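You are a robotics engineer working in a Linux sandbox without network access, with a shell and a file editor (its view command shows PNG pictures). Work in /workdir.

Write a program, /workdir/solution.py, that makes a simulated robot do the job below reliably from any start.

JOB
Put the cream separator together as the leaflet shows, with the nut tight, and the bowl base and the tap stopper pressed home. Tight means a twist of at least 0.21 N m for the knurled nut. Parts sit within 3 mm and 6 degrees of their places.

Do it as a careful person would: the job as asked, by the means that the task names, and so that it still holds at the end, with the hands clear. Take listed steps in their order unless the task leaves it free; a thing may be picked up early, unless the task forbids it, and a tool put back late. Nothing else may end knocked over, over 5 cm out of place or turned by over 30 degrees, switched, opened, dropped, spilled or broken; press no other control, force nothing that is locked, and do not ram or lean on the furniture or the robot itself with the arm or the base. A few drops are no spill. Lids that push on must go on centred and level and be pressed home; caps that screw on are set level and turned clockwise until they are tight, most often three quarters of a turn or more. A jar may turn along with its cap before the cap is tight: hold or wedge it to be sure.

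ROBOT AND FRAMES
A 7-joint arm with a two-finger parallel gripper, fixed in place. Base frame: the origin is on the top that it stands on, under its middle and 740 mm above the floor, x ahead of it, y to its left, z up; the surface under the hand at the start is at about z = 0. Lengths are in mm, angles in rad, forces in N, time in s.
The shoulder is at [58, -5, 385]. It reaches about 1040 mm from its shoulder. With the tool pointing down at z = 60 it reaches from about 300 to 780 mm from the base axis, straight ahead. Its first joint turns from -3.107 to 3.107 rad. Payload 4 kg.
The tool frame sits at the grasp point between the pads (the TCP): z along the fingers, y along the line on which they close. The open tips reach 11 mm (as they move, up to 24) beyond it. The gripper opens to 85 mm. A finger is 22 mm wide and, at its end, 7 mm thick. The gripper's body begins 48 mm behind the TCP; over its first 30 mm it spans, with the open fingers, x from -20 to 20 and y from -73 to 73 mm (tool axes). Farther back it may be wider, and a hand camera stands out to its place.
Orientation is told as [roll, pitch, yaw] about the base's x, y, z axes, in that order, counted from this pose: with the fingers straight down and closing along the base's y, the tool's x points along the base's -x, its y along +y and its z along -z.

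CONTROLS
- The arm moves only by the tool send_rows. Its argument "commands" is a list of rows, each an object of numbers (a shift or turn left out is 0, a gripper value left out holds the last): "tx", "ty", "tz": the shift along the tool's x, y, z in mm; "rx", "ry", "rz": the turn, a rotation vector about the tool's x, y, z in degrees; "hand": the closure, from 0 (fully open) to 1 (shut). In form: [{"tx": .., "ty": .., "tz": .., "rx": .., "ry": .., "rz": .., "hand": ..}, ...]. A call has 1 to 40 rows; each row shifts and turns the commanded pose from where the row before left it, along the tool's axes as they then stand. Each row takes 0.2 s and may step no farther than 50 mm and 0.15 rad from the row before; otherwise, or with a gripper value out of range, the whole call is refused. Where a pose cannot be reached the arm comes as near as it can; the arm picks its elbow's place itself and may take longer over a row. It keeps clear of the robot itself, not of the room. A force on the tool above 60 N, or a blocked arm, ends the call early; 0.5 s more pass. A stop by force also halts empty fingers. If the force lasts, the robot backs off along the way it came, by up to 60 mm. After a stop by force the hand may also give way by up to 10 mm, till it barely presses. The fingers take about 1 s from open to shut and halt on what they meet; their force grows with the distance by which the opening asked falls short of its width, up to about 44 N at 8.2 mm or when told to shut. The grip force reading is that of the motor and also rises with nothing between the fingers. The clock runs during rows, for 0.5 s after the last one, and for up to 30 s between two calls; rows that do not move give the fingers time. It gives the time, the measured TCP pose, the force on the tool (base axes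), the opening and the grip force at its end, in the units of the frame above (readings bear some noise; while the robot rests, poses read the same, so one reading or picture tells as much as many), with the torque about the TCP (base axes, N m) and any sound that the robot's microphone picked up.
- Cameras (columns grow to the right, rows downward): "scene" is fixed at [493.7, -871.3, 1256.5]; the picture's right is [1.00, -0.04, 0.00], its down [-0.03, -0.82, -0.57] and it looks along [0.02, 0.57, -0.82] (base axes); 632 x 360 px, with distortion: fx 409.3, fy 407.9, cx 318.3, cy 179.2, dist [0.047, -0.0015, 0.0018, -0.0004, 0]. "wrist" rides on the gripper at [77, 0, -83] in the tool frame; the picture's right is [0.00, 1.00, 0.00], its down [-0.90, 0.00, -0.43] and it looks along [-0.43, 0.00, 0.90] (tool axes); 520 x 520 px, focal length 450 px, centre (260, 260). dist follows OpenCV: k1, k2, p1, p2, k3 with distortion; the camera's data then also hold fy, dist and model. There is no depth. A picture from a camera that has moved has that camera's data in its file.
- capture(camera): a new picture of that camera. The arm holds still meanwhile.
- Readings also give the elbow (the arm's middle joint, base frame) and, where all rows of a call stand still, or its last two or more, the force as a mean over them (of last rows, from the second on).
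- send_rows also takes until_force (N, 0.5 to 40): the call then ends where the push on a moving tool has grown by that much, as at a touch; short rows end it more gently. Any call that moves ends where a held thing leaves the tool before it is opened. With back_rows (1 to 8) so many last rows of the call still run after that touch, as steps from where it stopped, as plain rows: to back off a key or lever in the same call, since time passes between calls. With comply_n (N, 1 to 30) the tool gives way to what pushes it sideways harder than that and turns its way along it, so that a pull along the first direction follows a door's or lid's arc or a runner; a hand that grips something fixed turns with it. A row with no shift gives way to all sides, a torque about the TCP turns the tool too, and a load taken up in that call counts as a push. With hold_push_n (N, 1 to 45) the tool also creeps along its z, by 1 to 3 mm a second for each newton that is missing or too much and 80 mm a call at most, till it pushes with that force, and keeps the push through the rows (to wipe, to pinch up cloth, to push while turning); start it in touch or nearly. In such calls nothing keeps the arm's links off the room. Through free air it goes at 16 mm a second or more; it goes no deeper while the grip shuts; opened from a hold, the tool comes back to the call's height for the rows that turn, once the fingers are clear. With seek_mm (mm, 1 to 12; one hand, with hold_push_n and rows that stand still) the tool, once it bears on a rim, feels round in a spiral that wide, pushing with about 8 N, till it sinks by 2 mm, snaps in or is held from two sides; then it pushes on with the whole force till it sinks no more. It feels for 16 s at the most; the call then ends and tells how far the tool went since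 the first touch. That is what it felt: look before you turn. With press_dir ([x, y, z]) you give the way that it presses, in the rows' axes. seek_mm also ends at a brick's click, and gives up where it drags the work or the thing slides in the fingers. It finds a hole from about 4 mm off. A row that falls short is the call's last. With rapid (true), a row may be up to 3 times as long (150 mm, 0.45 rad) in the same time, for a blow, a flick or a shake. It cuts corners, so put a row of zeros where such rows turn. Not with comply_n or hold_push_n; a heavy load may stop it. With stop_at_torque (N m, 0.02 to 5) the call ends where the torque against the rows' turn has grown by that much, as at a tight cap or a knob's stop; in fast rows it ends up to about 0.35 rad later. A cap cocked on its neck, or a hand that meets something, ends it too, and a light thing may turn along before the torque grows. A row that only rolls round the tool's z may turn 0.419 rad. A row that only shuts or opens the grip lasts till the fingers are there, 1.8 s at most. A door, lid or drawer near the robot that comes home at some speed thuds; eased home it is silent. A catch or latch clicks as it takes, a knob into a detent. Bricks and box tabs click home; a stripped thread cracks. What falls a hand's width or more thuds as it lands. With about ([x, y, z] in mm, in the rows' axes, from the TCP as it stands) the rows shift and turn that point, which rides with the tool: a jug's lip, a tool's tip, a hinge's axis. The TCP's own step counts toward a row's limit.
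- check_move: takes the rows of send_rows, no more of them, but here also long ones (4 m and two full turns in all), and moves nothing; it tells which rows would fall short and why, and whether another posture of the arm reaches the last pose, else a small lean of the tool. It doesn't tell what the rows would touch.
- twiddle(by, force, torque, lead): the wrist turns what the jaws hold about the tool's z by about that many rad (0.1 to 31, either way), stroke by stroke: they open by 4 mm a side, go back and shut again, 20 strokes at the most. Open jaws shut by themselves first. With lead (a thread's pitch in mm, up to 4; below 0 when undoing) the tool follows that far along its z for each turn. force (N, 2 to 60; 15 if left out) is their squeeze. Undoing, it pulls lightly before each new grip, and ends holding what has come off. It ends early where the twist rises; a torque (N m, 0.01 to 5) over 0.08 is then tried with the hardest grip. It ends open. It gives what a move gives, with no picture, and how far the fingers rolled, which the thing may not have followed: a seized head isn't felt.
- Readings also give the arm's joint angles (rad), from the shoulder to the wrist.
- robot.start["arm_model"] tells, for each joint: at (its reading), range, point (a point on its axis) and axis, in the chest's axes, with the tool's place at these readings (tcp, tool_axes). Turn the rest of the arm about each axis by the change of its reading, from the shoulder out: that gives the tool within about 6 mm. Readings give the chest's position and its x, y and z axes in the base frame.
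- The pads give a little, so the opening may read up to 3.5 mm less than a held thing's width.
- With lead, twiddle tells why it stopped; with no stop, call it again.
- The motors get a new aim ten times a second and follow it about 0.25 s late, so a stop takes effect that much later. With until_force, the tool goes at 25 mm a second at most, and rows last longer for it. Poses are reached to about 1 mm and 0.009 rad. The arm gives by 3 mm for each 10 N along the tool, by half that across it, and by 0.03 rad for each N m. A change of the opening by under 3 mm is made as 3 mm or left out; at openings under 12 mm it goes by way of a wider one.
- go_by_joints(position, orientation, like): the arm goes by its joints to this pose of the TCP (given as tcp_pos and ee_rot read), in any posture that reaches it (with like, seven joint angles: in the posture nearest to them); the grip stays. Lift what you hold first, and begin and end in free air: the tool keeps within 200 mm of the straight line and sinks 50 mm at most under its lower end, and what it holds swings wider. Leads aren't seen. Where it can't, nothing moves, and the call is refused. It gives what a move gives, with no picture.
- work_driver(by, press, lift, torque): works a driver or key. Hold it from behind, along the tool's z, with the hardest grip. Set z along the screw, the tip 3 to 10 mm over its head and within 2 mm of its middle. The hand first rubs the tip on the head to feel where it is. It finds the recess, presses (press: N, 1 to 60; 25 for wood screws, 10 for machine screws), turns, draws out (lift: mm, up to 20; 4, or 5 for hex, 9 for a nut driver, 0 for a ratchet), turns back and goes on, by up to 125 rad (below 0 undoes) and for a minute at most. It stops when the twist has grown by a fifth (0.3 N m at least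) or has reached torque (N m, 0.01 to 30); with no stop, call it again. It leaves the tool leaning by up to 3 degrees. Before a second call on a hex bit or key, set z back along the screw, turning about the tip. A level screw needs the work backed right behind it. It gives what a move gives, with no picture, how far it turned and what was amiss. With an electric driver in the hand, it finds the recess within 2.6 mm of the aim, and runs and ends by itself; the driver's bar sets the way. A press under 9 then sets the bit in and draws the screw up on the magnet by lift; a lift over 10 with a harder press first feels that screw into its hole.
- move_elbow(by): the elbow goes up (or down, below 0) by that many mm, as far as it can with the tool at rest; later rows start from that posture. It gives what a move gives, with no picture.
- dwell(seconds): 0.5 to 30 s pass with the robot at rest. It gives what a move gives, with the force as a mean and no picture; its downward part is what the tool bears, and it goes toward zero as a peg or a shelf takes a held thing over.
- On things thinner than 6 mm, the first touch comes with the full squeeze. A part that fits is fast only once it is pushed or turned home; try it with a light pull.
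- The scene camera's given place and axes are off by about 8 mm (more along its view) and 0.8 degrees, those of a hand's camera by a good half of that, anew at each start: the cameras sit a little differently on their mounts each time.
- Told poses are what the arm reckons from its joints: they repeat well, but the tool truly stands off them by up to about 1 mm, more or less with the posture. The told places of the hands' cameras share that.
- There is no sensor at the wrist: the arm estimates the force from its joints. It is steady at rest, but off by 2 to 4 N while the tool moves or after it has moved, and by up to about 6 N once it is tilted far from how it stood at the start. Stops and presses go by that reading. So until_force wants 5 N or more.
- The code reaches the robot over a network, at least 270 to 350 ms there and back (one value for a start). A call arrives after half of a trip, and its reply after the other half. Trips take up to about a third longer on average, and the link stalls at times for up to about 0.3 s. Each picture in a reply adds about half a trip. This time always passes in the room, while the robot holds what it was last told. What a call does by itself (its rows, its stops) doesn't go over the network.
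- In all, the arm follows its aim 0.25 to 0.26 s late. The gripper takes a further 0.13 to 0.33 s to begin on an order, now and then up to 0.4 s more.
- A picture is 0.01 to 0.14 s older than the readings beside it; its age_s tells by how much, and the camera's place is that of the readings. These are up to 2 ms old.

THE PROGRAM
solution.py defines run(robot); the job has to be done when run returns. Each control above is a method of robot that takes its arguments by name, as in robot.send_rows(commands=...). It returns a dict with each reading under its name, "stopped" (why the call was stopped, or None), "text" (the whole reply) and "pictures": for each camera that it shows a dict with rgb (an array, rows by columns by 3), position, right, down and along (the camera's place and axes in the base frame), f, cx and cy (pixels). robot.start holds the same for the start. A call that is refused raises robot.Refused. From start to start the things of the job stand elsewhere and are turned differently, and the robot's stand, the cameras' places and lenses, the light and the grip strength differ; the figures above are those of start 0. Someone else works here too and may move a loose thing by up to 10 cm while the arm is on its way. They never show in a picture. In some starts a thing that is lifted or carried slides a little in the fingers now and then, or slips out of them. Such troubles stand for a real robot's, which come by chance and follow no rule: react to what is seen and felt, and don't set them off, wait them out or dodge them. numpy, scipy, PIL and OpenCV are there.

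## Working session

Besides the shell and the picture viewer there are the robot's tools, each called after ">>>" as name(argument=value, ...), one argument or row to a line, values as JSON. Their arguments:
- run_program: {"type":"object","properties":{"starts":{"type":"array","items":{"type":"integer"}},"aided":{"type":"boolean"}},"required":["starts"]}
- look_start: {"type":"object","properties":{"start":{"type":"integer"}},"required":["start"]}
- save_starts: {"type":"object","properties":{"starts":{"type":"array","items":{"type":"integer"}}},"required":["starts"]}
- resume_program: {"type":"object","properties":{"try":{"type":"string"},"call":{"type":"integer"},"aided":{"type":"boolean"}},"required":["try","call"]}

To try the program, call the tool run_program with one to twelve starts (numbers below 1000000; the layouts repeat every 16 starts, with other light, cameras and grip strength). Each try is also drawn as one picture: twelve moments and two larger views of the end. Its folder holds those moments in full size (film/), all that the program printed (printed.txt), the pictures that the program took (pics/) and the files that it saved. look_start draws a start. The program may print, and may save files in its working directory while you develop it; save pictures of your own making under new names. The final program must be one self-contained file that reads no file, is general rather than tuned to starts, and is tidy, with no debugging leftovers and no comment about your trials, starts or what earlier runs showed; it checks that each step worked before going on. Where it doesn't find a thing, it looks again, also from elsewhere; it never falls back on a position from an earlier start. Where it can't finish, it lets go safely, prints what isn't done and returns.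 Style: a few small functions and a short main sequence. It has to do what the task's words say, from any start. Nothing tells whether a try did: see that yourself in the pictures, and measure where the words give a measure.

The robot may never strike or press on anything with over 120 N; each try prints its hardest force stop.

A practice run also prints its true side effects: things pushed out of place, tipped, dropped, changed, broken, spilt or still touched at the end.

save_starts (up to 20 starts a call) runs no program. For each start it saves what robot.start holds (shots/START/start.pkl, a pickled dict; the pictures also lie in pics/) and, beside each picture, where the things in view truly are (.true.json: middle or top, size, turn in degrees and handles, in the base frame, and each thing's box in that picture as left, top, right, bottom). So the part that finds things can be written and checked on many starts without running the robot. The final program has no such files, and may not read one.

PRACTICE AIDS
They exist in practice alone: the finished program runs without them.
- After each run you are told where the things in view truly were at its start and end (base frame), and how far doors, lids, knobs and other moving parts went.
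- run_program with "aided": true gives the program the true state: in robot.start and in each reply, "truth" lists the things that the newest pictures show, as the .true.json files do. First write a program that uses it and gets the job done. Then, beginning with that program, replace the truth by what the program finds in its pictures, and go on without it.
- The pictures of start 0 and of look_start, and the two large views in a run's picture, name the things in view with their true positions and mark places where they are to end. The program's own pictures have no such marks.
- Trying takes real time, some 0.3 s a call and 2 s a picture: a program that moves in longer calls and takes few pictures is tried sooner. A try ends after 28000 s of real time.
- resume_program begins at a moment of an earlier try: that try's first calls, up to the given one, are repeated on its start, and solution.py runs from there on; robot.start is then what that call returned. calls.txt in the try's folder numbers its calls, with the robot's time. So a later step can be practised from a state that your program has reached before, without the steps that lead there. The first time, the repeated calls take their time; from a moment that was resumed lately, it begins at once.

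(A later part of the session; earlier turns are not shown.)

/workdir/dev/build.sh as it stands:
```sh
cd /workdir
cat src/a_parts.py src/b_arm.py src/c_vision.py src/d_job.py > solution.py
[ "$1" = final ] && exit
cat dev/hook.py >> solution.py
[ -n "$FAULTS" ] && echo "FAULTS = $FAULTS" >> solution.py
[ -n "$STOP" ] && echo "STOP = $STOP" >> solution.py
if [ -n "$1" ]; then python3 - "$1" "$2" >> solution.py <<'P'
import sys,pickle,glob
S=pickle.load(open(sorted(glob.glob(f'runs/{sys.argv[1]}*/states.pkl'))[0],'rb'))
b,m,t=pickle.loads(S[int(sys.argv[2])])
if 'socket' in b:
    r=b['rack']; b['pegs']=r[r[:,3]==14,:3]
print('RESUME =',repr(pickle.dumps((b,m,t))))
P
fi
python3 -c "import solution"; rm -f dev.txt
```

```bash
cd /workdir; cat tmp/a0.txt tmp/a1.txt | sed 's/np.float64//g; s/array//g; s/(.tap stopper.[^)]*)[^)]*))//'; for r in runs/052_*; do echo "### $r"; grep -v "seated NONE" $r/dev.txt | cut -c1-200; done
```

```text
036_start24 115 bowl disc 180 46s 13/13 [, ('upturned disc', ([-0.,  0.,  0.]), 180, (0.86))]
040_start32 29 sealing ring 33 42s 18/18 [('bowl disc', ([ 12., -17.,   5.]), 0, (0.69)), , ('sealing ring', ([ 2., -1., -1.]), 31, (0.68))]
040_start35 62 bowl disc 55 49s 12/13 []
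040_start36 97 bowl disc 161 47s 14/14 [, ('upturned disc', ([ 0., -0.,  1.]), 158, (0.91))]
040_start36 128 bowl disc 180 45s 14/14 [, ('upturned disc', ([-1., -1.,  0.]), 180, (0.95))]
040_start38 62 bowl disc 30 47s 13/13 [, ('bowl disc', ([  2., -80.,   1.]), 29, (0.85)), ('bowl disc', ([0., 0., 1.]), 30, (0.82))]
040_start41 45 milk distributor 112 47s 17/17 [, ('milk distributor', ([1., 1., 1.]), 112, (0.65))]
040_start45 108 bowl disc 134 46s 10/10 [, ('upturned disc', ([-0.,  1.,  0.]), 133, (0.53))]
036_start24 136 bowl disc 180 49s 13/13 [, ('upturned disc', ([-0., -0.,  0.]), 180, (0.87))]
040_start32 41 sealing ring 33 42s 18/18 [('bowl disc', ([ 12., -17.,   5.]), 0, (0.65)), , ('sealing ring', ([ 2., -1., -2.]), 31, (0.67))]
040_start36 84 bowl disc 161 48s 14/14 [, ('upturned disc', ([-0., -1., -1.]), 164, (0.93))]
040_start36 107 bowl disc 180 45s 14/14 [, ('upturned disc', ([ 0., -1.,  0.]), 180, (0.91))]
040_start38 41 bowl disc 30 50s 15/15 [, ('bowl disc', ([0., 0., 1.]), 30, (0.73))]
040_start41 33 milk distributor 112 49s 17/17 [, ('milk distributor', ([ 1.,  0., -1.]), 112, (0.71))]
040_start44 100 bowl disc 180 47s 12/12 [, ('upturned disc', ([1., 0., 0.]), 180, (0.9))]
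040_start45 88 bowl disc 134 47s 13/13 [, ('upturned disc', ([0., 0., 1.]), 133, (0.57))]
### runs/052_start37
== knurled nut #0 t=0 real=0 cpu=0
  [0] #4 loose NONE q=0.30/0.30 d=[-0.   0.8  0. ] turn=[-0.  0.  0.] at=[ 264.3 -350.3    0. ] err [-248.7 -396.3 -133.5] tilt 180
!! knurled nut: it is not where it was
loose 6/7 
  [14] #41 seated q=0.77/0.77 d=[ 0.2 -0.   1.2] turn=[ 0.  -0.8  0. ] at=[513.3  46.  135.2] err [0.2 0.  1.7] tilt 180
  picked cost=9.5 swing=-1.67 lean=-1.20 side=1 hold=5.5 w=29.1 goal=[725.4   0.8  15.4] tilt=0.84 fall=1
  [15] #50 held q=0.72/0.73 d=[2.4 1.2 0. ] turn=[-0. -0.  0.] at=[724.2   0.5 228.6] err [ 1.7  0.7 -0.7] tilt 48
    #52 send [7] p=[706.3, -11.5, 20.2] F=[0.3, -1.0, -1.4] w=29.1    stopped in row 23: force
  lowered ok swing=0.60 lean=1.10 dz=3.6 miss=[0.2 0.3]
    #63 go_b [[520.0, 0.0, 380.0], [0, 0, 3.141592653589793], [0, 0.3, 0, 1.6, 0, 1.25, 0]] p=[520.4, -0.1, 380.0] F=[3.0, -3.2, 0.5] w=84.9   [0.044, 0.382, 0.068, 1.463, -0.026, 1.297, 0.03] None
loose 7/7 rled nut[715  -7   0]
  [24] #80 loose q=0.88/0.88 d=[-0.7 -0.3 -0. ] turn=[ 0. -0. -0.] at=[714.3  -7.    0.1] err [ 0.3 -0.  -0.4] tilt 0
  picked cost=0.3 swing=1.32 lean=0.00 side=1 hold=11 w=28.5
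  [25] #87 held q=0.74/0.74 d=[-0.3 -0.3  0. ] turn=[-0.  0. -0.] at=[512.6  45.3 166.9] err [-0.4  0.3  0.4] tilt 0
    #89 send [7] p=[512.5, 46.3, 167.9] F=[0.1, -3.1, 0.0] w=28.5    stopped in row 3: force
  lowered ok swing=-0.10 lean=0.00 dz=-1.8 miss=[-0.9 -0.1]
  [27] #96 seated q=0.84/0.84 d=[-0.   0.1 -0.1] turn=[ 0.3 -0.4  0. ] at=[513.   46.2 143.7] err [-0.1  0.2  1.2] tilt 0
    #101 send [0.25] p=[512.3, 45.9, 170.8] F=[-0.3, -2.1, 2.2] w=30.1    stopped in row 4: the torque grew by the amount asked
    #104 twid [8, 20, 0.4, 1.5] p=[512.4, 46.2, 169.3] F=[1.7, -1.7, 0.9] w=42.5  7.994  None
  [29] #110 seated q=0.69/0.69 d=[-0.2 -0.2  6.9] turn=[0.1 0.2 0. ] at=[512.7  45.9 140.9] err [-0.2 -0.1  0.4] tilt 0
    #139 send [0.25] p=[512.7, 46.0, 161.2] F=[-0.4, -4.4, -0.9] w=28.8    stopped in row 8: the torque grew by the amount asked
    #142 twid [8, 20, 0.4, 1.5] p=[512.3, 46.3, 161.3] F=[-0.4, -1.6, 0.1] w=43.7  0.017  the twist at the wrist rose to the torque asked for
  [31] #148 seated q=0.74/0.78 d=[-0.2 -0.1  0.3] turn=[ 0.  -0.6  0. ] at=[512.9  46.  134.3] err [-0.2  0.   0.8] tilt 0
end #152 t=1403.9 real=1110 cpu=40
```

```bash
cd /workdir; cp -r src src_v4; bash dev/build.sh
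```

```text
(no output)
```

>>> run_program(
  starts=[61,62,63,64,65,66,67,68,69,70,71,72],
)

```text
start 61: the program ran to its end; ended at 1845 s after 879 calls; force stops 0; side effects: none; picture: runs/053_start61/film.png
truly, at the start (base frame, mm): sealing ring middle [311.0, -415.0, 20.0], turned 47.0 degrees; milk distributor middle [601.0, -9.0, 28.0], turned 39.0 degrees; bowl disc middle [368.0, -362.0, 27.0], turned 47.0 degrees; bowl disc middle [422.0, -305.0, 27.0], turned 47.0 degrees; bowl disc middle [475.0, -248.0, 27.0], turned 47.0 degrees; bowl disc middle [529.0, -191.0, 27.0], turned 47.0 degrees; bowl disc middle [313.0, -310.0, 27.0], turned 47.0 degrees; bowl disc middle [366.0, -253.0, 27.0], turned 47.0 degrees; bowl disc middle [420.0, -196.0, 27.0], turned 47.0 degrees; top disc middle [473.0, -139.0, 31.0], turned 47.0 degrees; bowl hood middle [818.0, 141.0, 34.0], turned -44.0 degrees; milk spout middle [565.0, 189.0, 21.0], turned 31.0 degrees; cream spout middle [716.0, 369.0, 23.0], turned -136.0 degrees; float chamber middle [389.0, 32.0, 19.0], turned -113.0 degrees; float middle [915.0, 185.0, 12.0], turned -72.0 degrees; milk tank middle [243.0, -153.0, 37.0], turned 63.0 degrees
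truly, at the end (base frame, mm): milk spout middle [507.0, 17.0, 92.0], turned 168.0 degrees; cream spout middle [538.0, 61.0, 128.0], turned -59.0 degrees; float chamber middle [513.0, 46.0, 162.0], turned -84.0 degrees; milk tank middle [513.0, 48.0, 210.0], turned 166.0 degrees; tap stopper middle [210.0, -356.0, 13.0], turned 174.0 degrees; cream separator leaflet middle [277.0, 218.0, 133.0], turned 42.0 degrees
milk distributor: the fingers missed it
tap stopper: the fingers met something on their way down
tap stopper: the fingers met something on their way down
tap stopper: the arm did not get where it was sent
tap stopper: the fingers met something on their way down
tap stopper: the fingers met something on their way down
tap stopper: the fingers met something on their way down
tap stopper: the fingers met something on their way down
tap stopper: the fingers met something on their way down
Stopped: the tap stopper could not be put in. Not done: tap stopper.

start 62: the program ran to its end; ended at 1131 s after 536 calls; force stops 1, the hardest at 60 N; side effects: none; picture: runs/053_start62/film.png
truly, at the start (base frame, mm): sealing ring middle [274.0, -448.0, 20.0], turned 45.0 degrees; milk distributor middle [593.0, -115.0, 28.0], turned 154.0 degrees; bowl disc middle [333.0, -396.0, 27.0], turned 45.0 degrees; bowl disc middle [388.0, -340.0, 27.0], turned 45.0 degrees; bowl disc middle [443.0, -285.0, 27.0], turned 45.0 degrees; bowl disc middle [497.0, -230.0, 27.0], turned 45.0 degrees; bowl disc middle [279.0, -342.0, 27.0], turned 45.0 degrees; bowl disc middle [334.0, -287.0, 27.0], turned 45.0 degrees; bowl disc middle [389.0, -232.0, 27.0], turned 45.0 degrees; top disc middle [444.0, -176.0, 31.0], turned 45.0 degrees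; bowl hood middle [764.0, 72.0, 34.0], turned 49.0 degrees; milk spout middle [595.0, 136.0, 21.0], turned -122.0 degrees; cream spout middle [772.0, 307.0, 23.0], turned 144.0 degrees; float chamber middle [338.0, -106.0, 19.0], turned 45.0 degrees; float middle [900.0, 152.0, 12.0], turned -56.0 degrees; milk tank middle [157.0, -213.0, 37.0], turned 46.0 degrees
truly, at the end (base frame, mm): milk spout middle [470.0, -18.0, 92.0], turned 166.0 degrees; cream spout middle [502.0, 26.0, 128.0], turned -59.0 degrees; float chamber middle [477.0, 11.0, 162.0], turned 59.0 degrees; milk tank middle [477.0, 11.0, 210.0], turned -176.0 degrees; tap stopper middle [477.0, 11.0, 223.0], turned -87.0 degrees; cream separator leaflet middle [347.0, 284.0, 133.0], turned 52.0 degrees

start 63: the program ran to its end; ended at 1081 s after 535 calls; force stops 0; side effects: none; picture: runs/053_start63/film.png
truly, at the start (base frame, mm): sealing ring middle [335.0, -394.0, 20.0], turned 47.0 degrees; milk distributor middle [622.0, -69.0, 28.0], turned -124.0 degrees; bowl disc middle [392.0, -341.0, 27.0], turned 47.0 degrees; bowl disc middle [446.0, -284.0, 27.0], turned 47.0 degrees; bowl disc middle [499.0, -227.0, 27.0], turned 47.0 degrees; bowl disc middle [553.0, -171.0, 27.0], turned 47.0 degrees; bowl disc middle [337.0, -288.0, 27.0], turned 47.0 degrees; bowl disc middle [391.0, -232.0, 27.0], turned 47.0 degrees; bowl disc middle [444.0, -175.0, 27.0], turned 47.0 degrees; top disc middle [498.0, -118.0, 31.0], turned 47.0 degrees; bowl hood middle [840.0, 145.0, 34.0], turned 45.0 degrees; milk spout middle [557.0, 176.0, 21.0], turned 135.0 degrees; cream spout middle [707.0, 366.0, 23.0], turned 154.0 degrees; float chamber middle [383.0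, 65.0, 19.0], turned -127.0 degrees; float middle [901.0, 215.0, 12.0], turned 131.0 degrees; milk tank middle [245.0, -109.0, 37.0], turned 51.0 degrees
truly, at the end (base frame, mm): milk spout middle [506.0, 18.0, 92.0], turned 165.0 degrees; cream spout middle [539.0, 59.0, 128.0], turned -64.0 degrees; float chamber middle [514.0, 46.0, 162.0], turned -126.0 degrees; milk tank middle [514.0, 46.0, 210.0], turned 54.0 degrees; tap stopper middle [514.0, 46.0, 223.0], turned -103.0 degrees; cream separator leaflet middle [282.0, 228.0, 133.0], turned 46.0 degrees

start 64: the program ran to its end; ended at 1188 s after 574 calls; force stops 0; side effects: none; picture: runs/053_start64/film.png
truly, at the start (base frame, mm): sealing ring middle [333.0, -416.0, 20.0], turned 48.0 degrees; milk distributor middle [424.0, 105.0, 28.0], turned 39.0 degrees; bowl disc middle [389.0, -362.0, 27.0], turned 48.0 degrees; bowl disc middle [441.0, -304.0, 27.0], turned 48.0 degrees; bowl disc middle [493.0, -246.0, 27.0], turned 48.0 degrees; bowl disc middle [546.0, -188.0, 27.0], turned 48.0 degrees; bowl disc middle [333.0, -311.0, 27.0], turned 48.0 degrees; bowl disc middle [385.0, -253.0, 27.0], turned 48.0 degrees; bowl disc middle [437.0, -195.0, 27.0], turned 48.0 degrees; top disc middle [489.0, -137.0, 31.0], turned 48.0 degrees; bowl hood middle [584.0, -52.0, 34.0], turned 51.0 degrees; milk spout middle [567.0, 175.0, 21.0], turned -72.0 degrees; cream spout middle [765.0, 390.0, 23.0], turned 140.0 degrees; float chamber middle [381.0, -66.0, 19.0], turned 47.0 degrees; float middle [901.0, 199.0, 12.0], turned 141.0 degrees; milk tank middle [244.0, -152.0, 37.0], turned 47.0 degrees
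truly, at the end (base frame, mm): milk spout middle [505.0, 18.0, 92.0], turned 165.0 degrees; cream spout middle [538.0, 62.0, 128.0], turned -59.0 degrees; float chamber middle [512.0, 46.0, 162.0], turned 60.0 degrees; milk tank middle [512.0, 47.0, 210.0], turned 120.0 degrees; tap stopper middle [512.0, 47.0, 223.0], turned -103.0 degrees; cream separator leaflet middle [290.0, 208.0, 133.0], turned 45.0 degrees
milk tank: it is not where it was

start 65: the program ran to its end; ended at 1107 s after 544 calls; force stops 0; side effects: none; picture: runs/053_start65/film.png
truly, at the start (base frame, mm): sealing ring middle [314.0, -421.0, 20.0], turned 44.0 degrees; milk distributor middle [597.0, -61.0, 28.0], turned -9.0 degrees; bowl disc middle [373.0, -370.0, 27.0], turned 44.0 degrees; bowl disc middle [429.0, -316.0, 27.0], turned 44.0 degrees; bowl disc middle [485.0, -261.0, 27.0], turned 44.0 degrees; bowl disc middle [541.0, -207.0, 27.0], turned 44.0 degrees; bowl disc middle [320.0, -316.0, 27.0], turned 44.0 degrees; bowl disc middle [376.0, -262.0, 27.0], turned 44.0 degrees; bowl disc middle [432.0, -207.0, 27.0], turned 44.0 degrees; top disc middle [487.0, -152.0, 31.0], turned 44.0 degrees; bowl hood middle [883.0, 219.0, 34.0], turned 134.0 degrees; milk spout middle [649.0, 167.0, 21.0], turned 75.0 degrees; cream spout middle [754.0, 363.0, 23.0], turned -68.0 degrees; float chamber middle [372.0, -5.0, 19.0], turned 145.0 degrees; float middle [856.0, 112.0, 12.0], turned -52.0 degrees; milk tank middle [259.0, -162.0, 37.0], turned 51.0 degrees
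truly, at the end (base frame, mm): milk spout middle [506.0, 19.0, 92.0], turned 166.0 degrees; cream spout middle [537.0, 61.0, 128.0], turned -59.0 degrees; float chamber middle [513.0, 46.0, 162.0], turned 146.0 degrees; milk tank middle [513.0, 46.0, 210.0], turned 138.0 degrees; tap stopper middle [513.0, 46.0, 223.0], turned 119.0 degrees; cream separator leaflet middle [315.0, 257.0, 133.0], turned 51.0 degrees
float: the fingers missed it

start 66: the program ran to its end; ended at 1047 s after 512 calls; force stops 0; side effects: none; picture: runs/053_start66/film.png
truly, at the start (base frame, mm): sealing ring middle [517.0, -71.0, 20.0], turned 87.0 degrees; milk distributor middle [448.0, 342.0, 28.0], turned 97.0 degrees; bowl disc middle [525.0, 7.0, 27.0], turned 87.0 degrees; bowl disc middle [529.0, 85.0, 27.0], turned 87.0 degrees; bowl disc middle [532.0, 163.0, 27.0], turned 87.0 degrees; bowl disc middle [536.0, 241.0, 27.0], turned 87.0 degrees; bowl disc middle [449.0, 10.0, 27.0], turned 87.0 degrees; bowl disc middle [453.0, 88.0, 27.0], turned 87.0 degrees; bowl disc middle [456.0, 166.0, 27.0], turned 87.0 degrees; top disc middle [460.0, 244.0, 31.0], turned 87.0 degrees; bowl hood middle [511.0, 667.0, 34.0], turned 120.0 degrees; milk spout middle [307.0, 553.0, 21.0], turned -97.0 degrees; cream spout middle [298.0, 810.0, 23.0], turned -139.0 degrees; float chamber middle [294.0, 237.0, 19.0], turned 157.0 degrees; float middle [498.0, 775.0, 12.0], turned -26.0 degrees; milk tank middle [279.0, 47.0, 37.0], turned 87.0 degrees
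truly, at the end (base frame, mm): milk spout middle [345.0, 370.0, 92.0], turned -151.0 degrees; cream spout middle [340.0, 423.0, 128.0], turned -17.0 degrees; float chamber middle [331.0, 395.0, 162.0], turned 157.0 degrees; milk tank middle [330.0, 397.0, 210.0], turned -156.0 degrees; draining board middle [491.0, 85.0, 18.0], turned 87.0 degrees

start 67: the program ran to its end; ended at 1498 s after 713 calls; force stops 1, the hardest at 60 N; side effects: none; picture: runs/053_start67/film.png
truly, at the start (base frame, mm): sealing ring middle [325.0, -383.0, 20.0], turned 42.0 degrees; milk distributor middle [627.0, -78.0, 28.0], turned 124.0 degrees; bowl disc middle [386.0, -335.0, 27.0], turned 42.0 degrees; bowl disc middle [445.0, -283.0, 27.0], turned 42.0 degrees; bowl disc middle [503.0, -231.0, 27.0], turned 42.0 degrees; bowl disc middle [561.0, -179.0, 27.0], turned 42.0 degrees; bowl disc middle [336.0, -278.0, 27.0], turned 42.0 degrees; bowl disc middle [394.0, -226.0, 27.0], turned 42.0 degrees; bowl disc middle [452.0, -174.0, 27.0], turned 42.0 degrees; top disc middle [510.0, -122.0, 31.0], turned 42.0 degrees; bowl hood middle [817.0, 48.0, 34.0], turned 31.0 degrees; milk spout middle [633.0, 190.0, 21.0], turned -115.0 degrees; cream spout middle [740.0, 373.0, 23.0], turned -21.0 degrees; float chamber middle [388.0, 19.0, 19.0], turned -68.0 degrees; float middle [872.0, 185.0, 12.0], turned -84.0 degrees; milk tank middle [216.0, -112.0, 37.0], turned 54.0 degrees
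truly, at the end (base frame, mm): milk spout middle [505.0, 18.0, 92.0], turned 166.0 degrees; cream spout middle [539.0, 61.0, 128.0], turned -61.0 degrees; float chamber middle [514.0, 46.0, 162.0], turned -54.0 degrees; milk tank middle [515.0, 46.0, 210.0], turned 81.0 degrees; tap stopper middle [515.0, 46.0, 223.0], turned 60.0 degrees; cream separator leaflet middle [331.0, 259.0, 133.0], turned 42.0 degrees
cream spout: the fingers missed it
tap stopper: it slipped out of the fingers
tap stopper: the fingers met something on their way down
tap stopper: the fingers met something on their way down

start 68: the program ran to its end; ended at 1159 s after 569 calls; force stops 0; side effects: none; picture: runs/053_start68/film.png
truly, at the start (base frame, mm): sealing ring middle [332.0, -411.0, 20.0], turned 45.0 degrees; milk distributor middle [656.0, -102.0, 28.0], turned -98.0 degrees; bowl disc middle [390.0, -360.0, 27.0], turned 45.0 degrees; bowl disc middle [446.0, -305.0, 27.0], turned 45.0 degrees; bowl disc middle [501.0, -250.0, 27.0], turned 45.0 degrees; bowl disc middle [557.0, -196.0, 27.0], turned 45.0 degrees; bowl disc middle [337.0, -306.0, 27.0], turned 45.0 degrees; bowl disc middle [392.0, -251.0, 27.0], turned 45.0 degrees; bowl disc middle [448.0, -196.0, 27.0], turned 45.0 degrees; top disc middle [503.0, -142.0, 31.0], turned 45.0 degrees; bowl hood middle [838.0, 105.0, 34.0], turned 42.0 degrees; milk spout middle [604.0, 160.0, 21.0], turned 58.0 degrees; cream spout middle [728.0, 272.0, 23.0], turned 45.0 degrees; float chamber middle [407.0, -29.0, 19.0], turned 35.0 degrees; float middle [903.0, 207.0, 12.0], turned 51.0 degrees; milk tank middle [262.0, -172.0, 37.0], turned 50.0 degrees
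truly, at the end (base frame, mm): milk spout middle [505.0, 18.0, 92.0], turned 165.0 degrees; cream spout middle [537.0, 60.0, 128.0], turned -60.0 degrees; float chamber middle [513.0, 46.0, 162.0], turned 51.0 degrees; milk tank middle [512.0, 46.0, 210.0], turned 124.0 degrees; tap stopper middle [512.0, 46.0, 223.0], turned 101.0 degrees; cream separator leaflet middle [291.0, 218.0, 133.0], turned 47.0 degrees
bowl hood: it slipped out of the fingers

start 69: the program ran to its end; ended at 1083 s after 533 calls; force stops 0; side effects: none; picture: runs/053_start69/film.png
truly, at the start (base frame, mm): sealing ring middle [322.0, -406.0, 20.0], turned 45.0 degrees; milk distributor middle [607.0, -45.0, 28.0], turned 57.0 degrees; bowl disc middle [381.0, -355.0, 27.0], turned 45.0 degrees; bowl disc middle [436.0, -300.0, 27.0], turned 45.0 degrees; bowl disc middle [491.0, -244.0, 27.0], turned 45.0 degrees; bowl disc middle [546.0, -189.0, 27.0], turned 45.0 degrees; bowl disc middle [327.0, -301.0, 27.0], turned 45.0 degrees; bowl disc middle [382.0, -246.0, 27.0], turned 45.0 degrees; bowl disc middle [437.0, -191.0, 27.0], turned 45.0 degrees; top disc middle [492.0, -136.0, 31.0], turned 45.0 degrees; bowl hood middle [853.0, 114.0, 34.0], turned 31.0 degrees; milk spout middle [666.0, 166.0, 21.0], turned 51.0 degrees; cream spout middle [769.0, 283.0, 23.0], turned -124.0 degrees; float chamber middle [377.0, -67.0, 19.0], turned -23.0 degrees; float middle [939.0, 184.0, 12.0], turned 120.0 degrees; milk tank middle [229.0, -168.0, 37.0], turned 43.0 degrees
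truly, at the end (base frame, mm): milk spout middle [505.0, 18.0, 92.0], turned 165.0 degrees; cream spout middle [538.0, 60.0, 128.0], turned -59.0 degrees; float chamber middle [514.0, 46.0, 162.0], turned -9.0 degrees; milk tank middle [514.0, 46.0, 210.0], turned 43.0 degrees; tap stopper middle [514.0, 46.0, 223.0], turned 98.0 degrees; cream separator leaflet middle [396.0, 270.0, 133.0], turned 54.0 degrees

start 70: the program ran to its end; ended at 1039 s after 529 calls; force stops 0; side effects: none; picture: runs/053_start70/film.png
truly, at the start (base frame, mm): sealing ring middle [302.0, -409.0, 20.0], turned 44.0 degrees; milk distributor middle [404.0, 123.0, 28.0], turned -153.0 degrees; bowl disc middle [362.0, -358.0, 27.0], turned 44.0 degrees; bowl disc middle [417.0, -303.0, 27.0], turned 44.0 degrees; bowl disc middle [473.0, -248.0, 27.0], turned 44.0 degrees; bowl disc middle [529.0, -194.0, 27.0], turned 44.0 degrees; bowl disc middle [308.0, -303.0, 27.0], turned 44.0 degrees; bowl disc middle [364.0, -249.0, 27.0], turned 44.0 degrees; bowl disc middle [420.0, -194.0, 27.0], turned 44.0 degrees; top disc middle [476.0, -140.0, 31.0], turned 44.0 degrees; bowl hood middle [760.0, 116.0, 34.0], turned -90.0 degrees; milk spout middle [554.0, 236.0, 21.0], turned -142.0 degrees; cream spout middle [816.0, 346.0, 23.0], turned 10.0 degrees; float chamber middle [342.0, -32.0, 19.0], turned 44.0 degrees; float middle [840.0, 52.0, 12.0], turned -151.0 degrees; milk tank middle [220.0, -149.0, 37.0], turned 43.0 degrees
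truly, at the end (base frame, mm): milk spout middle [505.0, 19.0, 92.0], turned 164.0 degrees; cream spout middle [538.0, 61.0, 128.0], turned -60.0 degrees; float chamber middle [512.0, 45.0, 162.0], turned 29.0 degrees; milk tank middle [512.0, 46.0, 210.0], turned -2.0 degrees; tap stopper middle [512.0, 46.0, 223.0], turned 94.0 degrees

start 71: the program ran to its end; ended at 1133 s after 546 calls; force stops 1, the hardest at 60 N; side effects: none; picture: runs/053_start71/film.png
truly, at the start (base frame, mm): sealing ring middle [339.0, -425.0, 20.0], turned 46.0 degrees; milk distributor middle [608.0, 3.0, 28.0], turned -140.0 degrees; bowl disc middle [396.0, -372.0, 27.0], turned 46.0 degrees; bowl disc middle [450.0, -316.0, 27.0], turned 46.0 degrees; bowl disc middle [504.0, -259.0, 27.0], turned 46.0 degrees; bowl disc middle [558.0, -203.0, 27.0], turned 46.0 degrees; bowl disc middle [341.0, -320.0, 27.0], turned 46.0 degrees; bowl disc middle [395.0, -263.0, 27.0], turned 46.0 degrees; bowl disc middle [449.0, -207.0, 27.0], turned 46.0 degrees; top disc middle [503.0, -150.0, 31.0], turned 46.0 degrees; bowl hood middle [761.0, 34.0, 34.0], turned -11.0 degrees; milk spout middle [613.0, 196.0, 21.0], turned 32.0 degrees; cream spout middle [670.0, 377.0, 23.0], turned 56.0 degrees; float chamber middle [408.0, -43.0, 19.0], turned -6.0 degrees; float middle [841.0, 239.0, 12.0], turned 39.0 degrees; milk tank middle [236.0, -164.0, 37.0], turned 79.0 degrees
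truly, at the end (base frame, mm): milk spout middle [506.0, 17.0, 92.0], turned 166.0 degrees; cream spout middle [537.0, 60.0, 128.0], turned -60.0 degrees; float chamber middle [513.0, 46.0, 162.0], turned 10.0 degrees; milk tank middle [514.0, 47.0, 210.0], turned 80.0 degrees; tap stopper middle [514.0, 47.0, 223.0], turned -104.0 degrees; cream separator leaflet middle [316.0, 240.0, 133.0], turned 48.0 degrees
bowl base: it is not where it was

start 72: the program ran to its end; ended at 1153 s after 573 calls; force stops 1, the hardest at 60 N; side effects: none; picture: runs/053_start72/film.png
truly, at the start (base frame, mm): sealing ring middle [323.0, -429.0, 20.0], turned 44.0 degrees; milk distributor middle [597.0, -42.0, 28.0], turned 152.0 degrees; bowl disc middle [382.0, -378.0, 27.0], turned 44.0 degrees; bowl disc middle [438.0, -324.0, 27.0], turned 44.0 degrees; bowl disc middle [494.0, -270.0, 27.0], turned 44.0 degrees; bowl disc middle [550.0, -216.0, 27.0], turned 44.0 degrees; bowl disc middle [329.0, -324.0, 27.0], turned 44.0 degrees; bowl disc middle [385.0, -270.0, 27.0], turned 44.0 degrees; bowl disc middle [441.0, -215.0, 27.0], turned 44.0 degrees; top disc middle [497.0, -161.0, 31.0], turned 44.0 degrees; bowl hood middle [823.0, 123.0, 34.0], turned -161.0 degrees; milk spout middle [635.0, 138.0, 21.0], turned 46.0 degrees; cream spout middle [732.0, 415.0, 23.0], turned -85.0 degrees; float chamber middle [414.0, -28.0, 19.0], turned -131.0 degrees; float middle [771.0, 212.0, 12.0], turned -112.0 degrees; milk tank middle [199.0, -163.0, 37.0], turned 41.0 degrees
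truly, at the end (base frame, mm): milk spout middle [505.0, 19.0, 92.0], turned 164.0 degrees; cream spout middle [537.0, 61.0, 128.0], turned -59.0 degrees; float chamber middle [513.0, 47.0, 162.0], turned -116.0 degrees; milk tank middle [513.0, 47.0, 210.0], turned 55.0 degrees; tap stopper middle [513.0, 47.0, 223.0], turned -86.0 degrees; cream separator leaflet middle [410.0, 236.0, 133.0], turned 42.0 degrees
tap stopper: it is not where it was
```

```bash
cd /workdir; for s in 61 67; do echo "### $s"; sed -n '/== tap stopper/,$p' runs/053_start$s/dev.txt | grep -v "seated NONE" | cut -c1-190 | head -48; done; echo "### 66"; sed -n '/== tap stopper/,$p' runs/053_start66/dev.txt | cut -c1-190; grep -h "limit\|leaflet" runs/053_*/dev.txt | cut -c1-170 | head -20
```

```text
### 61
== tap stopper #532 t=1077.1 real=2192 cpu=121
  [114] #538 askew q=0.56/0.62 d=[4.2 2.4 0.1] turn=[-0.7  0.8  2.7] at=[ 181.6 -374.9    6.7] 
    #542 send [8] p=[209.5, -358.6, 34.4] F=[3.1, 1.0, 2.0] w=22.8    stopped in row 11: force
!! tap stopper: the fingers met something on their way down
loose 1/1  stopper[ 174 -376    5]/85
  [128] #580 askew q=0.53/0.58 d=[5.7 1.5 7.8] turn=[ 1.5 -2.9  2.4] at=[ 181.6 -376.9    9. ] 
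  [129] #583 loose q=0.48/0.48 d=[-3.1  0.3 -0. ] turn=[ 0.1 -0.3  0.2] at=[ 178.6 -376.7    8.6] 
    #585 send [8] p=[243.8, -335.0, 55.0] F=[1.8, 0.8, 1.8] w=33.2    stopped in row 10: force
!! tap stopper: the fingers met something on their way down
    #589 go_b [[520.0, 0.0, 380.0], [0, 0, 3.141592653589793], [0, 0.3, 0, 1.6, 0, 1.25, 0]] p=[520.1, 0.1, 379.7] F=[1.1, -0.9, -0.3] w=44.0   [0.065, 0.382, 0.098, 1.466, -0.037, 1.295, 0.
loose 1/1  stopper[ 176 -381    5]/85
  [143] #624 askew q=0.52/0.59 d=[8.3 2.4 0.1] turn=[-0.6  1.2 -3.1] at=[ 182.2 -375.1    7. ] 
    #628 send [8] p=[208.7, -358.6, 33.9] F=[1.3, -0.8, 1.8] w=22.4    stopped in row 11: force
  picked cost=11.1 swing=1.82 lean=-0.50 side=1 hold=26 w=12.0 goal=[539.8 210.9   8.4] tilt=1.49 fall=-0
  [144] #635 held q=0.10/0.63 d=[-2.7 -0.8 -0.2] turn=[  2.3 -11.1   0.1] at=[498.5 202.2 267.1] 
    short: [538.1 210.8 294.8] at [532.2 208.7 296.2] q=[0.32, 1.08, -0.15, 0.58, 0.01, 2.05, -0.23] clock: 1320.9
tcp_pos: [532.2, 208.7, 296.2]
ee_rot: [0.003, -0.581, -2.944]
ft_force: [1.7, -0.3, -0.3]
moment: [0.08, 0.23, -0.09]
gripper_width: 12.0
grip_force: 31.5
joint angles: [0.325, 1.084, -
!! tap stopper: the arm did not get where it was sent
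  [145] #642 held q=0.62/0.66 d=[-0.1  0.8 -0. ] turn=[-0.2  0.3  0.1] at=[ 180.6 -374.2  125.5] 
    #644 send [7] p=[214.5, -354.0, 34.0] F=[2.5, 1.0, 2.5] w=12.0    stopped in row 13: force
  lowered ok swing=1.73 lean=-0.70 dz=0.8 miss=[-0.4  0.6]
loose 1/1  stopper[ 183 -371    5]/85
  [159] #684 askew q=0.55/0.64 d=[-1.5 -1.4  8. ] turn=[ 2.9 -5.6  3.5] at=[ 184.5 -375.3    5.4] 
  [160] #687 loose q=0.69/0.69 d=[-2.3  0.2 -0. ] turn=[ 0.2 -0.2 -0. ] at=[ 182.3 -375.     5. ] 
    #689 send [8] p=[243.8, -333.2, 54.2] F=[2.4, 2.4, 2.9] w=32.4    stopped in row 10: force
!! tap stopper: the fingers met something on their way down
    #693 go_b [[520.0, 0.0, 380.0], [0, 0, 3.141592653589793], [0, 0.3, 0, 1.6, 0, 1.25, 0]] p=[519.6, 0.3, 380.0] F=[0.5, -0.6, -0.2] w=43.6   [0.065, 0.38, 0.096, 1.468, -0.035, 1.293, 0.0
loose 1/1  stopper[ 174 -376    5]/85
  [174] #728 askew q=0.57/0.57 d=[6.5 5.8 0.1] turn=[-0.9  1.   3.8] at=[ 182.9 -374.4    7. ] 
  [175] #731 loose q=0.49/0.49 d=[-5.6 -5.6  0. ] turn=[ 0.1 -0.2 -0.2] at=[ 177.3 -379.9    6.9] 
    #733 send [8] p=[202.4, -363.7, 34.5] F=[1.8, 0.6, 0.1] w=22.8    stopped in row 11: force
!! tap stopper: the fingers met something on their way down
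loose 1/1  stopper[ 169 -378    5]/85
  [189] #771 askew q=0.30/0.62 d=[9.5 4.1 8. ] turn=[ 2.9 -5.5  3.5] at=[ 181.4 -377.1    5.5] 
  [190] #774 loose q=0.68/0.68 d=[-2.4  0.3 -0. ] turn=[ 0.2 -0.3 -0. ] at=[ 179.1 -376.7    5.1] 
    #776 send [8] p=[241.0, -335.9, 54.7] F=[1.6, 0.2, -0.4] w=32.4    stopped in row 10: force
!! tap stopper: the fingers met something on their way down
    #780 go_b [[520.0, 0.0, 380.0], [0, 0, 3.141592653589793], [0, 0.3, 0, 1.6, 0, 1.25, 0]] p=[519.8, -0.2, 380.0] F=[1.4, 0.3, -0.6] w=43.6   [0.086, 0.382, 0.126, 1.464, -0.044, 1.299, 0.
loose 1/1  stopper[ 177 -372    5]/85
  [204] #815 askew q=0.30/0.64 d=[ 0.1 -2.8  8. ] turn=[ 2.7 -5.3  3.5] at=[ 180.7 -378.5    5.9] 
  [205] #818 loose q=0.71/0.71 d=[-1.8 -0.9 -0. ] turn=[ 0.2 -0.3 -0.1] at=[ 178.9 -379.3    5.4] 
    #820 send [8] p=[242.3, -337.8, 55.4] F=[1.5, 0.2, 1.8] w=33.2    stopped in row 10: force
### 67
== tap stopper #524 t=1073.8 real=2161 cpu=108
  [110] #530 askew q=0.23/0.65 d=[-5.7  4.2 -0. ] turn=[ 0.  -0.5 -1.2] at=[ 240.3 -308.8    5.9] 
  [111] #533 loose q=0.64/0.64 d=[-0.2 -0.7 -0. ] turn=[ 0.  -0.1  0.4] at=[ 240.  -309.1    6. ] 
  picked cost=2.1 swing=-1.92 lean=-0.30 side=1 hold=72 w=21.6
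    #539 send [] p=[342.4, -143.4, 345.5] F=[-0.6, -1.1, -2.9] w=10.4 thud, thud   stopped in row 22: the held thing left the tool
!! tap stopper: it slipped out of the fingers
loose 1/1  stopper[ 457 -238    5]/85
  [125] #577 askew q=0.63/0.63 d=[-5.   6.1  8. ] turn=[ 0.1 -0.2  2. ] at=[ 453.6 -230.4   13.4] 
  [126] #580 loose q=0.63/0.63 d=[-0.1  0.  -0. ] turn=[-0.  -0.1  0.1] at=[ 453.5 -230.3   13.4] 
    #582 send [8] p=[411.9, -195.8, 49.2] F=[-1.4, -1.7, -2.3] w=22.7    stopped in row 11: the force on the tool passed its limit at 60 N (the readings are from after the stop)
!! tap stopper: the fingers met something on their way down
    #605 go_b [[520.0, 0.0, 380.0], [0, 0, 3.141592653589793], [0, 0.3, 0, 1.6, 0, 1.25, 0]] p=[520.3, -0.4, 379.8] F=[-1.2, -0.2, -1.3] w=85.1   [0.066, 0.379, 0.099, 1.47, -0.035, 1.29, 0.
loose 1/1  stopper[ 453 -238    5]/85
  [140] #623 askew q=0.48/0.63 d=[-2.1  5.1  7.9] turn=[-0.3 -0.5  1.6] at=[ 452.7 -231.7   13.9] 
  [141] #626 loose q=0.65/0.65 d=[-0.1 -0.  -0. ] turn=[-0.  -0.  -0.2] at=[ 452.5 -231.9   13.9] 
    #628 send [8] p=[412.0, -197.2, 45.5] F=[-0.4, -1.3, -2.2] w=22.7    stopped in row 11: force
!! tap stopper: the fingers met something on their way down
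loose 1/1  stopper[ 453 -238    5]/85
  [155] #666 askew q=0.64/0.64 d=[-2.8  4.1  7.9] turn=[0.1 0.  0.9] at=[ 451.3 -233.5   13.1] 
  [156] #669 loose q=0.62/0.62 d=[-0.4  0.2  0. ] turn=[-0. -0. -0.] at=[ 450.8 -233.3   13.1] 
  picked cost=9.7 swing=-0.18 lean=0.20 side=1 hold=72 w=22.1 goal=[627.7 -76.1   8.4] tilt=1.49 fall=-0
  [157] #676 held q=0.69/0.76 d=[0.  1.6 0. ] turn=[ 0.9  0.1 -0.5] at=[621.5 -34.8 273.8] 
    #678 send [7] p=[634.1, -114.0, 28.8] F=[-1.0, -0.8, -1.1] w=22.1    stopped in row 28: force
  lowered ok swing=1.95 lean=0.19 dz=0.1 miss=[-0.1  1. ]
  [159] #686 askew q=0.67/0.67 d=[5.  1.9 0. ] turn=[0.3 0.2 1.9] at=[623.5 -35.4   5.7] 
  [160] #689 loose q=0.72/0.72 d=[-0.1 -0.1 -0. ] turn=[0.1 0.  0. ] at=[623.3 -35.4   5.8] 
  picked cost=2.9 swing=-1.30 lean=-0.20 side=1 hold=72 w=21.6
  [161] #696 held q=0.64/0.65 d=[0.1 0.9 0. ] turn=[-0.5  0.1  0. ] at=[514.7  46.8 265.8] 
    #698 send [7] p=[513.3, 28.4, 261.1] F=[1.4, -2.4, -0.1] w=21.6    stopped in row 9: force
  lowered ok swing=1.48 lean=1.31 dz=0.6 miss=[0.  0.3]
  [163] #705 seated q=0.56/0.58 d=[ 0.2 -0.2  0.6] turn=[ 0.2 -0.2 -0. ] at=[515.3  47.2 183.9] 
    #709 send [40] p=[516.2, 46.6, 287.3] F=[-2.0, -1.3, 1.3] w=0.0 snap   stopped in row 7: force
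end #713 t=1497.7 real=2596 cpu=160
### 66
== tap stopper #478 t=974.4 real=2053 cpu=60
  [96] #484 askew q=0.26/0.72 d=[-6.3  3.4  0.2] turn=[ 0.7  0.4 -5.1] at=[269.4 -59.8   6.4] 
  [97] #487 loose q=0.75/0.75 d=[ 0.1  0.2 -0. ] turn=[-0.  -0.1 -0.1] at=[269.6 -59.6   6.3] 
  picked cost=1.8 swing=-0.34 lean=-0.30 side=1 hold=72 w=21.6
  [98] #495 held q=0.71/0.71 d=[ 0.8 -0.2  0. ] turn=[0.2 0.5 0. ] at=[329.9 396.6 265.6] 
    #497 send [7] p=[313.8, 402.1, 261.8] F=[-3.1, 0.0, 4.5] w=21.6    stopped in row 9: force
  lowered ok swing=-1.36 lean=1.21 dz=0.7 miss=[-0.2 -0.4]
  [100] #504 seated q=0.68/0.68 d=[-0.2  0.1  0.2] turn=[ 0.1 -0.1  0. ] at=[330.  396.9 183.4] 
    #508 send [40] p=[329.9, 397.1, 286.8] F=[-2.3, -1.4, 3.1] w=0.0 snap   stopped in row 7: force
end #512 t=1046.4 real=2134 cpu=63
    #71 send [40] p=[480.1, 11.5, 168.9] F=[-0.7, 0.1, 1.0] w=0.0 snap   stopped in row 7: the force on the tool passed its limit at 60 N (the readings are from after the
    #582 send [8] p=[411.9, -195.8, 49.2] F=[-1.4, -1.7, -2.3] w=22.7    stopped in row 11: the force on the tool passed its limit at 60 N (the readings are from after th
    #105 send [40] p=[514.7, 46.6, 169.2] F=[-0.2, 1.5, 2.0] w=0.0 snap   stopped in row 7: the force on the tool passed its limit at 60 N (the readings are from after th
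    #68 send [40] p=[515.6, 47.2, 169.1] F=[-0.6, 0.3, 1.0] w=0.0 snap   stopped in row 7: the force on the tool passed its limit at 60 N (the readings are from after the
```

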